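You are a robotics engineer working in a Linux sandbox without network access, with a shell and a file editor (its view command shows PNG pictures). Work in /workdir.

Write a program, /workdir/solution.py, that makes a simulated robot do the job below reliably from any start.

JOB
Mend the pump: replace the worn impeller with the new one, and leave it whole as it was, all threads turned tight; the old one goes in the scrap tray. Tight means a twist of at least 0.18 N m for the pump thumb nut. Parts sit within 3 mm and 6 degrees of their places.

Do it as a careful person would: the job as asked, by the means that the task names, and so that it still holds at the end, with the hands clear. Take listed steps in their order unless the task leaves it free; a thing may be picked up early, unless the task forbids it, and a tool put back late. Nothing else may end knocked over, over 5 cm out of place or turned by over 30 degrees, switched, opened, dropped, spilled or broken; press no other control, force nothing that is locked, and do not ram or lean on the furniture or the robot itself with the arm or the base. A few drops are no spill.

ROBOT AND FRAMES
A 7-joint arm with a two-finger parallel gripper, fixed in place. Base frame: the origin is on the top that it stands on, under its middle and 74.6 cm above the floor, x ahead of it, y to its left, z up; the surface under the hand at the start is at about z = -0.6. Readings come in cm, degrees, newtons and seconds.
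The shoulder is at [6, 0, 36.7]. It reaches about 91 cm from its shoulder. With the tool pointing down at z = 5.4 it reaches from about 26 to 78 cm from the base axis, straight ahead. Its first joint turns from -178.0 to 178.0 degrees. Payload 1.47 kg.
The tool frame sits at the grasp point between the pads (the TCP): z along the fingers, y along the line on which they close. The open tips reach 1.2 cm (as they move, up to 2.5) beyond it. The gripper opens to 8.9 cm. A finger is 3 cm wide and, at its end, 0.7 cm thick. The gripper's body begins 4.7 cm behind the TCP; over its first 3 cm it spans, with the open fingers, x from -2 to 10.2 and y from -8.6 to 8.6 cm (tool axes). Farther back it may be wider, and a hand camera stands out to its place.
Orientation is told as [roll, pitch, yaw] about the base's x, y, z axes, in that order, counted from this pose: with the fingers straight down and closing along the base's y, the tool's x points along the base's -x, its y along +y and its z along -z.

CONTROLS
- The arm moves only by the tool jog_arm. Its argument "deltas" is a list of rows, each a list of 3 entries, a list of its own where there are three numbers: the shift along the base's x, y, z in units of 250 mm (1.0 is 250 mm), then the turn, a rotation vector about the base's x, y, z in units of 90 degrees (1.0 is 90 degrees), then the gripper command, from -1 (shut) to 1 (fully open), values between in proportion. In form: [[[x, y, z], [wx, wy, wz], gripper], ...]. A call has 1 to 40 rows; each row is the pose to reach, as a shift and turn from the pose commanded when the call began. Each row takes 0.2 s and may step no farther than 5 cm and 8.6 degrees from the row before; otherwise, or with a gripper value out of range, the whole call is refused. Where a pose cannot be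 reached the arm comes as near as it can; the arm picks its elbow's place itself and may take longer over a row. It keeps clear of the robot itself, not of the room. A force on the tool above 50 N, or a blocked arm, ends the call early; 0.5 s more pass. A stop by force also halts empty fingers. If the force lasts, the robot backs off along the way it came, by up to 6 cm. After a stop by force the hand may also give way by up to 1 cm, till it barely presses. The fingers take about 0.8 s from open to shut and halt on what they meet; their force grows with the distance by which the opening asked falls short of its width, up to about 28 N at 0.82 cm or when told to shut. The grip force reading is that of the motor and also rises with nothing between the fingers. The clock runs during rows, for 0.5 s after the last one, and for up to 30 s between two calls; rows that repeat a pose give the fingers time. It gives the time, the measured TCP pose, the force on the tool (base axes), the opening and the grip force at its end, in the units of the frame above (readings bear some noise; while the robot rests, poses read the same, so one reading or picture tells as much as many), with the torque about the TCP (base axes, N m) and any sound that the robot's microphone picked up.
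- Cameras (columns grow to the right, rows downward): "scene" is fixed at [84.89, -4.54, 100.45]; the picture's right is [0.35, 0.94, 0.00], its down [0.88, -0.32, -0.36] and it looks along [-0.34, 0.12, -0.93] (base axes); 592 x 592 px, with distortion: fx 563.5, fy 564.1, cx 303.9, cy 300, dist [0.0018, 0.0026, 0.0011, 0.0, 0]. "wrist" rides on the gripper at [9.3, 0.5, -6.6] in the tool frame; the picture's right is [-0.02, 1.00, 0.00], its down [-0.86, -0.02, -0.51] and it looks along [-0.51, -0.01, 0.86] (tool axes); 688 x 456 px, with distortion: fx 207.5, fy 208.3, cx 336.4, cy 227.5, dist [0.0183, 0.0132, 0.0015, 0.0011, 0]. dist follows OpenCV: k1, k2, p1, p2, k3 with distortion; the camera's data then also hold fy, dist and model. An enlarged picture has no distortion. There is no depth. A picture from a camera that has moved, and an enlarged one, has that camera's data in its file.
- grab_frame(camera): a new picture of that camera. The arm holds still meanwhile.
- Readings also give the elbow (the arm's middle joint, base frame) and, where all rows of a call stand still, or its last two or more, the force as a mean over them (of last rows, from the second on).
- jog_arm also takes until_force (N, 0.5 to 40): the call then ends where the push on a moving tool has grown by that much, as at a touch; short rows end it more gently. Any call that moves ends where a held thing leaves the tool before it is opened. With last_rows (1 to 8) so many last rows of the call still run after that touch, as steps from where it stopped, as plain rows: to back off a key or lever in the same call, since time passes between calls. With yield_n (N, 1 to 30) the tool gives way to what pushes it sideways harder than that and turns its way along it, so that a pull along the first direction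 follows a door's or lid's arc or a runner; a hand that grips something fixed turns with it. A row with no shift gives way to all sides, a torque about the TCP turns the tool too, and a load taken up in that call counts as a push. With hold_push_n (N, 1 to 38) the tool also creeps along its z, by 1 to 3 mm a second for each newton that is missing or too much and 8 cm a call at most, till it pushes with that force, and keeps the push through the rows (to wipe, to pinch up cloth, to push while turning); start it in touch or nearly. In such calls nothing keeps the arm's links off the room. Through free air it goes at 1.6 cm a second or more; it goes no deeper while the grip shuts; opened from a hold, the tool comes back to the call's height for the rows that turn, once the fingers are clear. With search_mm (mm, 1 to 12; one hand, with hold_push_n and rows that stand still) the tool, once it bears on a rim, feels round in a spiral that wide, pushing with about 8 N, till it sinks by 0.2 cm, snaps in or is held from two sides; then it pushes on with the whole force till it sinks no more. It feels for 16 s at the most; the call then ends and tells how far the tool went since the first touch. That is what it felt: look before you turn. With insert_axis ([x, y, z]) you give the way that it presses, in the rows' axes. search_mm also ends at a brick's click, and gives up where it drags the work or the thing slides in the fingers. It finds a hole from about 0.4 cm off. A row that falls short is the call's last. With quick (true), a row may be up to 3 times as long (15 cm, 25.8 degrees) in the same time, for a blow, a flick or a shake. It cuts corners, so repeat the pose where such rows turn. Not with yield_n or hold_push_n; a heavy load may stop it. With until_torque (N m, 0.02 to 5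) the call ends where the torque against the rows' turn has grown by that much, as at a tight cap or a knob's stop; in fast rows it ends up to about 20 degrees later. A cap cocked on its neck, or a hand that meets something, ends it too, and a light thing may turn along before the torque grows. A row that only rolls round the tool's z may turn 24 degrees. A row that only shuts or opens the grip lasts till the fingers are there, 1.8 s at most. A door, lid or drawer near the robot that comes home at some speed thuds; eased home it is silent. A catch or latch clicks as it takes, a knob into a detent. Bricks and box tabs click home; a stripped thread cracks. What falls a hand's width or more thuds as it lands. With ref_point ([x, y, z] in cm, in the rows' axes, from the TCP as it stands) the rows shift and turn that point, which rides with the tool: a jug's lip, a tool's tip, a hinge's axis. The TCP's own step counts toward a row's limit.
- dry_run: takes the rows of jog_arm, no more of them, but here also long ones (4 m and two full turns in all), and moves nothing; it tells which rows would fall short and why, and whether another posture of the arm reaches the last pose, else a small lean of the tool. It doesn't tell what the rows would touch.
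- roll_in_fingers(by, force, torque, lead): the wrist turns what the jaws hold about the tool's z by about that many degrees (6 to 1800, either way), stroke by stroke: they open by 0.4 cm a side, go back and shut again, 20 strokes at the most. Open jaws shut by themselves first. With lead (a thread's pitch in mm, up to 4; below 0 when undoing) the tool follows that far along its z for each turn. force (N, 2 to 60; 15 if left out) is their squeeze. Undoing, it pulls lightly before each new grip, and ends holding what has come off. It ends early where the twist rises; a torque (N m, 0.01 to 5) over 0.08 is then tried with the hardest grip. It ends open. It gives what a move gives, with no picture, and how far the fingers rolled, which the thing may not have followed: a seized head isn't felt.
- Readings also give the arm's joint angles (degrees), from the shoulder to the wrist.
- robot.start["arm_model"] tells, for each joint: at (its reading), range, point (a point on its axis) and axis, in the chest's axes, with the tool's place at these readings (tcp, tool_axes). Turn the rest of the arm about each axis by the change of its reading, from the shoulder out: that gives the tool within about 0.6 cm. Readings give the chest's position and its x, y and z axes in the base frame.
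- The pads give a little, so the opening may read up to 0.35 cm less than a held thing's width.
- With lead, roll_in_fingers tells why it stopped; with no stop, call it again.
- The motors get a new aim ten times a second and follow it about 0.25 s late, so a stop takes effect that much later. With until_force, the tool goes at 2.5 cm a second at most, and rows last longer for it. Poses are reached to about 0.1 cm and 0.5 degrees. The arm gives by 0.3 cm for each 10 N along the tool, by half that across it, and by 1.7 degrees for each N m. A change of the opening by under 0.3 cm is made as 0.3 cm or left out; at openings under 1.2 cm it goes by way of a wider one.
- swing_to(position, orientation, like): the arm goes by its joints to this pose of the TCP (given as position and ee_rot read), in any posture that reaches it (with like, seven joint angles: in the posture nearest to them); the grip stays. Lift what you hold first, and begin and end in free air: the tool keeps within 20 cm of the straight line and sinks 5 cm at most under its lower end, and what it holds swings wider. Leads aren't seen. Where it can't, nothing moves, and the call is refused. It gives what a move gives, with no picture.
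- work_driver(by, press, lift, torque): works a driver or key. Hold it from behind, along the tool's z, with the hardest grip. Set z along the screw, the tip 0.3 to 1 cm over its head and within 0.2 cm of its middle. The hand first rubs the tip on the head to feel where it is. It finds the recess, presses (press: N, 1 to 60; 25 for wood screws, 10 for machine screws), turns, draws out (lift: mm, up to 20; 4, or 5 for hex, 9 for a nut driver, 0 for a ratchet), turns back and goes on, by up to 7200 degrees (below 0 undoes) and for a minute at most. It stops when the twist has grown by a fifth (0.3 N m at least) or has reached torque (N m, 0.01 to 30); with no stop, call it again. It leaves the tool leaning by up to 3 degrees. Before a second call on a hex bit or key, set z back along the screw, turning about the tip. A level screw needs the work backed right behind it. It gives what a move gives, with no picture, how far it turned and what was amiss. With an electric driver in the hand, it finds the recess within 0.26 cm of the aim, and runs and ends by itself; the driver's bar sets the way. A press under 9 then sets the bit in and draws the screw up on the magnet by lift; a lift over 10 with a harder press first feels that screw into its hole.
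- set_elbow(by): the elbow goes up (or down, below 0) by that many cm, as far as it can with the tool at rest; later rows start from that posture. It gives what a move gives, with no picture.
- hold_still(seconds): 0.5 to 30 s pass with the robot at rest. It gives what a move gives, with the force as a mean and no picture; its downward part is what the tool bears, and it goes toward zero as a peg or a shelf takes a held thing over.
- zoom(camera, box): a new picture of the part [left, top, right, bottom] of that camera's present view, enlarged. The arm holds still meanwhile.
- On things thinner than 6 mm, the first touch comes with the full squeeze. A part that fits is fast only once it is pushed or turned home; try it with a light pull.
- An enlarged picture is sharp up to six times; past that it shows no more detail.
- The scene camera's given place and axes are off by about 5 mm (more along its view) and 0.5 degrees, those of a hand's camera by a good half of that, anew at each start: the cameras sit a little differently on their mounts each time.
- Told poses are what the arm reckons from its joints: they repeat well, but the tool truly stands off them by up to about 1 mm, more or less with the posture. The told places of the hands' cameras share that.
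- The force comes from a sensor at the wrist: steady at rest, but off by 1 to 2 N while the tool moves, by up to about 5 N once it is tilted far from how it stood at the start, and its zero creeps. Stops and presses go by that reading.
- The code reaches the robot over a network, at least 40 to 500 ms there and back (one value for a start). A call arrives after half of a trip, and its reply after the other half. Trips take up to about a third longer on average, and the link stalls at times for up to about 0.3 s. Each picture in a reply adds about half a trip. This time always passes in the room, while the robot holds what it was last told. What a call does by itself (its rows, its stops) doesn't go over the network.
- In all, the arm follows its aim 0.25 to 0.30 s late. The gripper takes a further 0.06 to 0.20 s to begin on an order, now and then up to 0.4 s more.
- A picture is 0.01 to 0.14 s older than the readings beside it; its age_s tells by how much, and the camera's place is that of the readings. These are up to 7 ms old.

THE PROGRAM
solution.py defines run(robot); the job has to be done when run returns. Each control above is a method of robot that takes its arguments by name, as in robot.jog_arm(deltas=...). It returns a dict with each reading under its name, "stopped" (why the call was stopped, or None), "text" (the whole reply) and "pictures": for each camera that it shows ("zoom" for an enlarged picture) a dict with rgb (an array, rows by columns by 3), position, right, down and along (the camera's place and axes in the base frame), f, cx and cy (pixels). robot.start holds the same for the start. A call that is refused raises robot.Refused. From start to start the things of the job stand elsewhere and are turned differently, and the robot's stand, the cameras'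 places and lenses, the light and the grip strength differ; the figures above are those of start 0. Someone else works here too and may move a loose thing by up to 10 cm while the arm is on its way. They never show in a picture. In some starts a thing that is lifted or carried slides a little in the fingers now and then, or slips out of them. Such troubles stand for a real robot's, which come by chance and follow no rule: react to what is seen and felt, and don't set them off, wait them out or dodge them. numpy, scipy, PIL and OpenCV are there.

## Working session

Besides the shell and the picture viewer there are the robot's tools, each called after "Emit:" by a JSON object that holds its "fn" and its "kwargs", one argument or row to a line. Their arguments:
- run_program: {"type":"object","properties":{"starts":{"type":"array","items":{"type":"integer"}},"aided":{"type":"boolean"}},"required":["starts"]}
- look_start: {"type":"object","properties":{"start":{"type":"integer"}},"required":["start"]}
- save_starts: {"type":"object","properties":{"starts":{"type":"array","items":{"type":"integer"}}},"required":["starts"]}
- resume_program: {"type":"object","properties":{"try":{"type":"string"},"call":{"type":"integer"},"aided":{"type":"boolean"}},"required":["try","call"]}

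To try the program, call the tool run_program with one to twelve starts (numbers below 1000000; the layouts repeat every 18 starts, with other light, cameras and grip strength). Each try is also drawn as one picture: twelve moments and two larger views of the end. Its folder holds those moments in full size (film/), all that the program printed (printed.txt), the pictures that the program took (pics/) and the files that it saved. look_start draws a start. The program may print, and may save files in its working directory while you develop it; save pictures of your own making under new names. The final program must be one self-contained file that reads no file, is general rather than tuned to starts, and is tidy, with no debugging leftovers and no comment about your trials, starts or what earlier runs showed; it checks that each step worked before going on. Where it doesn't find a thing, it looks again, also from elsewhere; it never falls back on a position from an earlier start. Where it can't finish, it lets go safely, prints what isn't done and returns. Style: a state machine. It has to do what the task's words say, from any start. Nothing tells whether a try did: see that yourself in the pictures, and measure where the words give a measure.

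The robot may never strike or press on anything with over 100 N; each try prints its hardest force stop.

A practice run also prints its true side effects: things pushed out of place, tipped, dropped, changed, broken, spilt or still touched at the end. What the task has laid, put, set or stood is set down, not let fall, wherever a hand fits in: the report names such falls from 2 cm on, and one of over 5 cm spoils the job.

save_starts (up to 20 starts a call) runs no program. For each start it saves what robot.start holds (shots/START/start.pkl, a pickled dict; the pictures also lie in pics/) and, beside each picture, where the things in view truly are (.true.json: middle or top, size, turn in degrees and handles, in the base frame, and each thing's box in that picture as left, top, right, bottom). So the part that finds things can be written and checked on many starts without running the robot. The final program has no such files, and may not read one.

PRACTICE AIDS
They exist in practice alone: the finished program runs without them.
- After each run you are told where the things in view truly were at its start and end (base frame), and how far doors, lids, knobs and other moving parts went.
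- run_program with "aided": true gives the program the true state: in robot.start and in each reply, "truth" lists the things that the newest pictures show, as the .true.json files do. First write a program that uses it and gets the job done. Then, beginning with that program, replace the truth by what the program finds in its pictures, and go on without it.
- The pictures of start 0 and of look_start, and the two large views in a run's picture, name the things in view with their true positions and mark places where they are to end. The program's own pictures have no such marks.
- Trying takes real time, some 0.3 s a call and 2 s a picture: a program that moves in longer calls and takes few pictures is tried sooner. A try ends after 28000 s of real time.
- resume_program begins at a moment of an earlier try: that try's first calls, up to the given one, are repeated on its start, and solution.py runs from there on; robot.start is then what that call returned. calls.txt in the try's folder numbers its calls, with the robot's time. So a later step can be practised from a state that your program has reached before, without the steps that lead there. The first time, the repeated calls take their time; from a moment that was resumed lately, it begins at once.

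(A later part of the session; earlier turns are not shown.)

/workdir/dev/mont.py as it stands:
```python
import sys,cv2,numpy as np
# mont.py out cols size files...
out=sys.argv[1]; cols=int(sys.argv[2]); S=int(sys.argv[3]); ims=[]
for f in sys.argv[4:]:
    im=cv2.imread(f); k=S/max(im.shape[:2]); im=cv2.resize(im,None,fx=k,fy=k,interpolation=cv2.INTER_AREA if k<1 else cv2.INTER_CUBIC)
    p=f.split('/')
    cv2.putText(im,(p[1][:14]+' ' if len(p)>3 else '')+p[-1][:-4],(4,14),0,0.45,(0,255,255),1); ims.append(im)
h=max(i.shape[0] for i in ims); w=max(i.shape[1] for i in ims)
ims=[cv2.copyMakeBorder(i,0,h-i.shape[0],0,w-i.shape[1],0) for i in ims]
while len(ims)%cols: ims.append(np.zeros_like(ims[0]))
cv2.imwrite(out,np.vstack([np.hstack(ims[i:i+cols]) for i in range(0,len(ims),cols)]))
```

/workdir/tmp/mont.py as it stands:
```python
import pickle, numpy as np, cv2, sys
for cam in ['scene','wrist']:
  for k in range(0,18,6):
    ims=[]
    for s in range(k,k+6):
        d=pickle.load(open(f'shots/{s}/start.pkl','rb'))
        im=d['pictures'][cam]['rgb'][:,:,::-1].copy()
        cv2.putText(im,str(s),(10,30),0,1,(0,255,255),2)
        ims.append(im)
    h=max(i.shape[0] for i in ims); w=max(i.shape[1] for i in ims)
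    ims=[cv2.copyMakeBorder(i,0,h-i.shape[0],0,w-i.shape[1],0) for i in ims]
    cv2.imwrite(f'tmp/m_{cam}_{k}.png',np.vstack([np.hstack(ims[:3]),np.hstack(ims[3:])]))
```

View /workdir/start0/pics/000_scene.png

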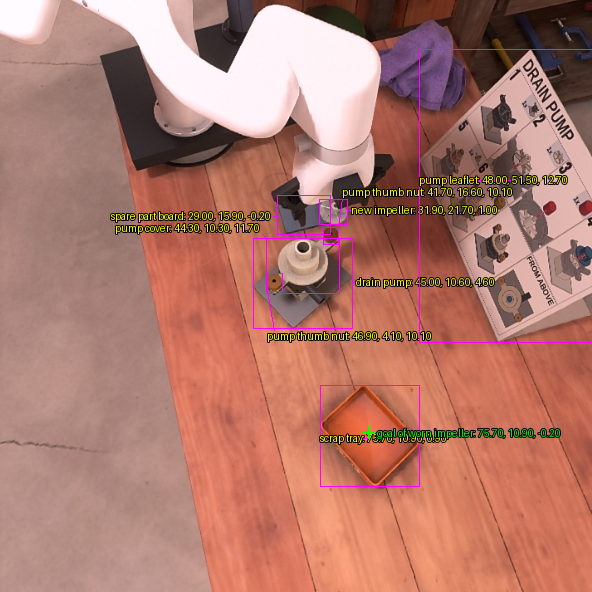

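```bash
cd /workdir && cat dev/e6.py dev/e7.py; ls runs/008_start7 runs/008_start7/pics | head -80; cat runs/007_start7/log.txt | cut -c1-260 | head -120
```

```text
def run(robot):
    a=Arm(robot); mount(a)
    a.go([30,14,22],yaw=200,w=8.9)
    for tag,P,rad,top,hs in (('body',[52.2,12.9,8.5],8,10,(5,5,10,10)),('strainer',[40.1,28.1,1],4.5,3,(8,8,12,12)),('cover',[50.4,31,2],8.5,6,(6,6,12,12)),('imp',[28,14.8,1],6,3,(5,5,9,9)),('nut',[42.4,-3.2,.5],2.2,1.3,(6,6,9,9)),('cap',[58.1,-3,.4],2,1.3,(6,6,9,9))):
        a.go([P[0],P[1],22],yaw=azim(P)+180)
        orbit(a,P,top,rad,tag,hs)
        a.rel([0,0,22-a.p[2]])
def run(robot):
    a=Arm(robot); mount(a)
    sc=robot.start['pictures']['scene']
    mid=sc['position']-sc['along']*sc['position'][2]/sc['along'][2]
    az=azim(mid)-75
    home(a,[6+30*np.cos(np.radians(az)),30*np.sin(np.radians(az)),40],az+180); a.show('away'); log(a.last['joint angles'],mid)
    a.snap('scene','survey')
    c=np.array(things({'truth':a.rawtruth},'pump cover')[0]['centre'])
    a.go([c[0],c[1],30],yaw=azim(c)+180); a.show('over'); log(a.last['joint angles'])
    orbit(a,c-[0,0,1.5],14.8,9.5,'closed')
    a.go([c[0],c[1],19.5],w=0,hold=3)
    a.rel([0,0,-4],n=20,until_force=5); a.show('touch')
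    for i in range(2): a.rel([0,0,-.12],n=1,hold=2); a.show('press')
    log(things({'truth':a.rawtruth},'pump cover'))
    a.rel([0,0,4])
runs/008_start7:
body.pkl
calls.txt
cap.pkl
cover.pkl
film
film.png
imp.pkl
nut.pkl
pics
printed.txt
solution.py
strainer.pkl

runs/008_start7/pics:
198_zoom.json
198_zoom.png
199_wrist.json
199_wrist.png
204_zoom.json
204_zoom.png
206_zoom.json
206_zoom.png
208_zoom.json
208_zoom.png
211_zoom.json
211_zoom.png
215_zoom.json
215_zoom.png
217_zoom.json
217_zoom.png
220_zoom.json
220_zoom.png
222_zoom.json
222_zoom.png
226_zoom.json
226_zoom.png
229_zoom.json
229_zoom.png
231_zoom.json
231_zoom.png
233_zoom.json
233_zoom.png
237_zoom.json
237_zoom.png
240_zoom.json
240_zoom.png
242_zoom.json
242_zoom.png
244_zoom.json
244_zoom.png
248_zoom.json
248_zoom.png
251_zoom.json
251_zoom.png
253_zoom.json
253_zoom.png
255_zoom.json
255_zoom.png
259_zoom.json
259_zoom.png
262_zoom.json
262_zoom.png
264_zoom.json
264_zoom.png
266_zoom.json
266_zoom.png
[('lint strainer', [52.3, 12.9, 9.7], -12.0, 0, [8.2, 11.3])]
down lint strainer 187.1 p [52.28, 12.83, 11.87] r [-0.1, 0.0, 167.9] F [-0.3, 0.7, 0.4] T [-0.11, -0.06, -0.01] w 5.28 0.0 []
grip 188.5 p [52.26, 12.84, 11.88] r [-0.1, 0.0, 168.4] F [-0.23, 0.85, 0.49] T [-0.13, -0.05, -0.01] w 4.39 27.4 []
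lift 190.1 p [52.26, 12.87, 12.08] r [-0.1, 0.0, 168.4] F [-0.4, 0.91, 0.14] T [-0.16, -0.07, -0.01] w 4.39 27.7 []
lift 191.7 p [52.28, 12.86, 12.18] r [-0.1, 0.0, 168.4] F [-0.38, 0.77, 0.24] T [-0.12, -0.05, -0.01] w 4.39 27.3 []
lift 193.3 p [52.26, 12.87, 12.27] r [-0.1, 0.0, 168.4] F [-0.23, 0.94, 0.03] T [-0.13, -0.05, -0.02] w 4.39 27.8 []
lift 197.9 p [52.27, 12.87, 15.75] r [-0.1, 0.0, 168.4] F [-0.3, 0.8, 0.1] T [-0.13, -0.04, -0.02] w 4.39 27.6 []
[('lint strainer', [52.3, 12.9, 13.6], -12.0, 0, [12.1, 15.1])]
[('drain pump', [52.5, 13.7, 4.7], -12.0, 0, [-0.4, 9.9])]
touch 204.4 p [40.07, 28.1, 3.75] r [0.0, 0.1, -180.0] F [0.0, 1.0, 0.8] T [-0.13, -0.06, -0.02] w 4.39 27.8 ['stopped in row 8: the force on the tool changed by as much as was asked; the commanded pose now lies on the ro']
[('shaft cap', [52.3, 12.9, 9.8], -12.0, 0, [8.9, 10.6])]
down shaft cap 212.7 p [52.32, 12.88, 11.75] r [-0.1, 0.2, 168.2] F [-0.3, 0.8, 0.4] T [-0.12, -0.04, -0.02] w 3.12 0.1 []
grip 214.1 p [52.3, 12.85, 11.74] r [-0.1, 0.3, 168.1] F [0.14, -0.35, 0.4] T [-0.17, -0.06, -0.01] w 1.92 27.8 []
lift 215.7 p [52.3, 12.85, 11.74] r [0.0, 0.3, 168.1] F [1.98, -1.43, -2.23] T [-0.14, -0.1, -0.01] w 1.92 28.3 []
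lift 217.3 p [52.22, 12.85, 11.74] r [0.0, 0.3, 168.1] F [3.22, -1.22, -6.39] T [-0.14, -0.12, -0.03] w 1.92 27.4 []
lift 218.8 p [52.18, 12.86, 11.74] r [0.0, 0.1, 168.1] F [2.09, -1.49, -7.83] T [-0.12, -0.13, -0.02] w 1.92 27.4 []
lift 223.4 p [52.25, 12.94, 15.63] r [-0.1, 0.2, 168.2] F [-0.2, 0.7, 0.1] T [-0.11, -0.03, -0.01] w 1.92 28.2 ['heard: pop']
[('shaft cap', [52.3, 13.0, 13.6], -12.0, 0, [12.8, 14.5])]
[('drain pump', [52.4, 13.7, 4.7], -13.0, 0, [-0.4, 9.9])]
touch 230.3 p [58.07, -3.09, 2.39] r [0.3, 0.0, 180.0] F [-0.8, 1.2, 0.3] T [-0.17, -0.09, -0.01] w 1.92 27.8 ['stopped in row 11: the force on the tool changed by as much as was asked; the commanded pose now lies on the r']
[('worn impeller', [52.2, 12.9, 7.8], -13.0, 0, [6.8, 8.9])]
down worn impeller 238.5 p [52.08, 12.9, 10.35] r [0.1, 0.3, 168.3] F [-0.6, 0.7, -0.2] T [-0.12, -0.08, -0.01] w 2.71 0.1 []
grip 239.9 p [52.08, 12.88, 10.35] r [0.1, 0.3, 168.3] F [-0.66, 0.58, -0.01] T [-0.05, -0.17, 0.02] w 1.73 27.8 []
lift 241.5 p [52.08, 12.88, 10.35] r [0.1, 0.3, 168.3] F [0.38, 0.73, -2.98] T [-0.16, -0.09, 0.0] w 1.73 27.4 []
lift 243.1 p [52.08, 12.88, 10.35] r [0.1, 0.4, 168.3] F [0.95, 0.89, -6.14] T [-0.14, -0.08, -0.02] w 1.73 27.8 []
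lift 244.7 p [52.08, 12.88, 10.44] r [0.1, 0.3, 168.3] F [0.81, 1.05, -10.15] T [-0.13, -0.09, -0.01] w 1.73 28.7 []
lift 249.2 p [52.14, 12.96, 14.31] r [0.2, 0.2, 168.3] F [-0.1, 0.9, -0.3] T [-0.15, -0.04, 0.0] w 1.73 27.5 []
[('worn impeller', [52.2, 13.0, 11.7], -17.0, 0, [10.6, 12.8])]
[('drain pump', [52.3, 13.7, 4.7], -13.0, 0, [-0.4, 9.9])]
touch 257.9 p [75.5, 20.58, 10.21] r [0.0, 0.1, 179.6] F [-0.5, 0.9, -0.2] T [-0.14, -0.08, -0.02] w 1.73 28.0 []
new 274.8 p [24.64, 14.85, 8.06] r [0.0, -0.3, 168.1] F [-0.6, 1.2, -0.1] T [-0.18, -0.09, -0.01] w 3.0 0.2 []
```

```bash
cd /workdir && P=runs/008_start7/pics; python3 dev/mont.py tmp/a.png 3 480 $P/204_zoom.png $P/215_zoom.png $P/226_zoom.png $P/237_zoom.png $P/248_zoom.png $P/259_zoom.png; cat dev/e5.py; python3 - <<'E'
import pickle
r=pickle.load(open('/workdir/shots/0/start.pkl','rb'))
print(r.keys()); print(r['text']); print(r['arm_model'])
E
cat runs/007_start7/printed.txt | tail -30 | cut -c1-400
```

```text
def T(a,name):
    t=tr(a.r,name)
    if not t: t=tr(a.r,name,'scene')
    log([(x['name'],x['centre'],x['yaw'],x['tilt'],x['foot_top_z']) for x in t]); return t[0]
def take(a,name,w,depth,yaw,pull=12):
    t=T(a,name); c=np.array(t['centre']); top=t['foot_top_z'][1]
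    a.go([c[0],c[1],max(a.p[2],top+5)],yaw=yaw,w=w+1.2)
    a.go([c[0],c[1],top+4],yaw=yaw)
    a.zoom_at('wrist',c,5)
    a.go([c[0],c[1],top-depth+tip(w)],yaw=yaw,until_force=6); a.show('down '+name)
    a.grip(0); a.show('grip')
    for i in range(3):
        r=a.rel([0,0,0.12],n=2,hold=3); a.show('lift')
        if r['wrist_force'][2]<-pull: break
    r=a.rel([0,0,3.5],n=20,until_force=pull); a.show('lift')
    a.zoom_at('wrist',a.p-[0,0,3.5],5)
    T(a,name); T(a,'drain pump')
    return not r['stopped']
def put(a,q,z,yaw,w):
    a.go([a.p[0],a.p[1],19]); a.go([q[0],q[1],19],yaw=yaw); a.go([q[0],q[1],z+1.5],yaw=yaw)
    a.rel([0,0,-3],n=15,until_force=3); a.show('touch')
    a.grip(w); a.rel([0,0,15])
def run(robot):
    a=Arm(robot)
    c=np.array([52.3,12.9,8]); Y=168
    if not take(a,'lint strainer',4.1,1.8,Y): return
    put(a,[40,28],3.4,180,5.3)
    a.go([c[0]-5,c[1],18],yaw=Y); a.zoom_at('wrist',c,6)
    if not take(a,'shaft cap',1.9,1.3,Y): return
    put(a,[58,-3],2.5,180,3)
    a.go([c[0]-5,c[1],18],yaw=Y); a.zoom_at('wrist',c,5)
    if not take(a,'worn impeller',1.6,1.0,Y): return
    put(a,[76.4,20.9],3.6,180,3)
    a.go([c[0]-5,c[1],18],yaw=Y); a.zoom_at('wrist',c,5)
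    a.go([c[0],c[1],14],yaw=Y); a.zoom_at('wrist',c+[0,0,0.5],2.5)
    a.go([c[0],c[1],14],yaw=Y+90); a.zoom_at('wrist',c+[0,0,0.5],2.5)
    a.go([c[0],c[1],20],yaw=Y)
    a.go([24.7,14.8,20],yaw=Y)
    a.go([24.7,14.8,8],yaw=Y); a.show('new'); a.zoom_at('wrist',[24.7,14.8,1.4],4)
dict_keys(['stopped', 'text', 'time', 'position', 'ee_rot', 'wrist_force', 'ft_torque', 'gripper_width', 'grip_force', 'joint angles', 'elbow', 'chest position', 'chest axes', 'pictures', 'arm_model'])
time: 0.0
position: [46.07, 13.88, 29.51]
ee_rot: [-0.1, 0.0, 0.2]
wrist_force: [0.0, 0.0, 0.1]
ft_torque: [0.0, 0.0, -0.01]
gripper_width: 8.88
grip_force: 0.0
joint angles: [106.3, -39.1, -75.5, 126.8, -40.5, 70.3, -129.4]
elbow: [15.82, -15.3, 60.28]
chest position: [0.01, 0.0, 36.69]
chest axes: [[1.0, 0.0003, 0.0], [-0.0003, 1.0, 0.0], [0.0, 0.0, 1.0]]
{'at': [106.29, -39.06, -75.51, 126.84, -40.46, 70.27, -129.37], 'range': [[-175.0, 175.0], [-116.0, 118.0], [-175.0, 175.0], [-3.0, 181.0], [-175.0, 175.0], [-95.0, 178.0], [-175.0, 175.0]], 'point': [[6.0, 0.0, 0.0], [6.0, 0.0, 0.0], [11.18, -17.72, 22.75], [15.77, -15.32, 23.58], [41.29, 8.03, 17.51], [41.29, 8.03, 17.51], [46.08, 13.91, 7.79]], 'axis': [[0.0, 0.0, 1.0], [-0.9599, -0.2805, 0.0], [0.1768, -0.6048, 0.7765], [-0.451, 0.6514, 0.6101], [0.5942, 0.7292, -0.3394], [-0.7753, 0.6316, -0.0004], [-0.0008, -0.0017, -1.0]], 'slides': [False, False, False, False, False, False, False], 'tcp': [46.07, 13.88, -7.19], 'tool_axes': [[-1.0, -0.0036, 0.0008], [-0.0036, 1.0, -0.0017], [-0.0008, -0.0017, -1.0]]}
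```

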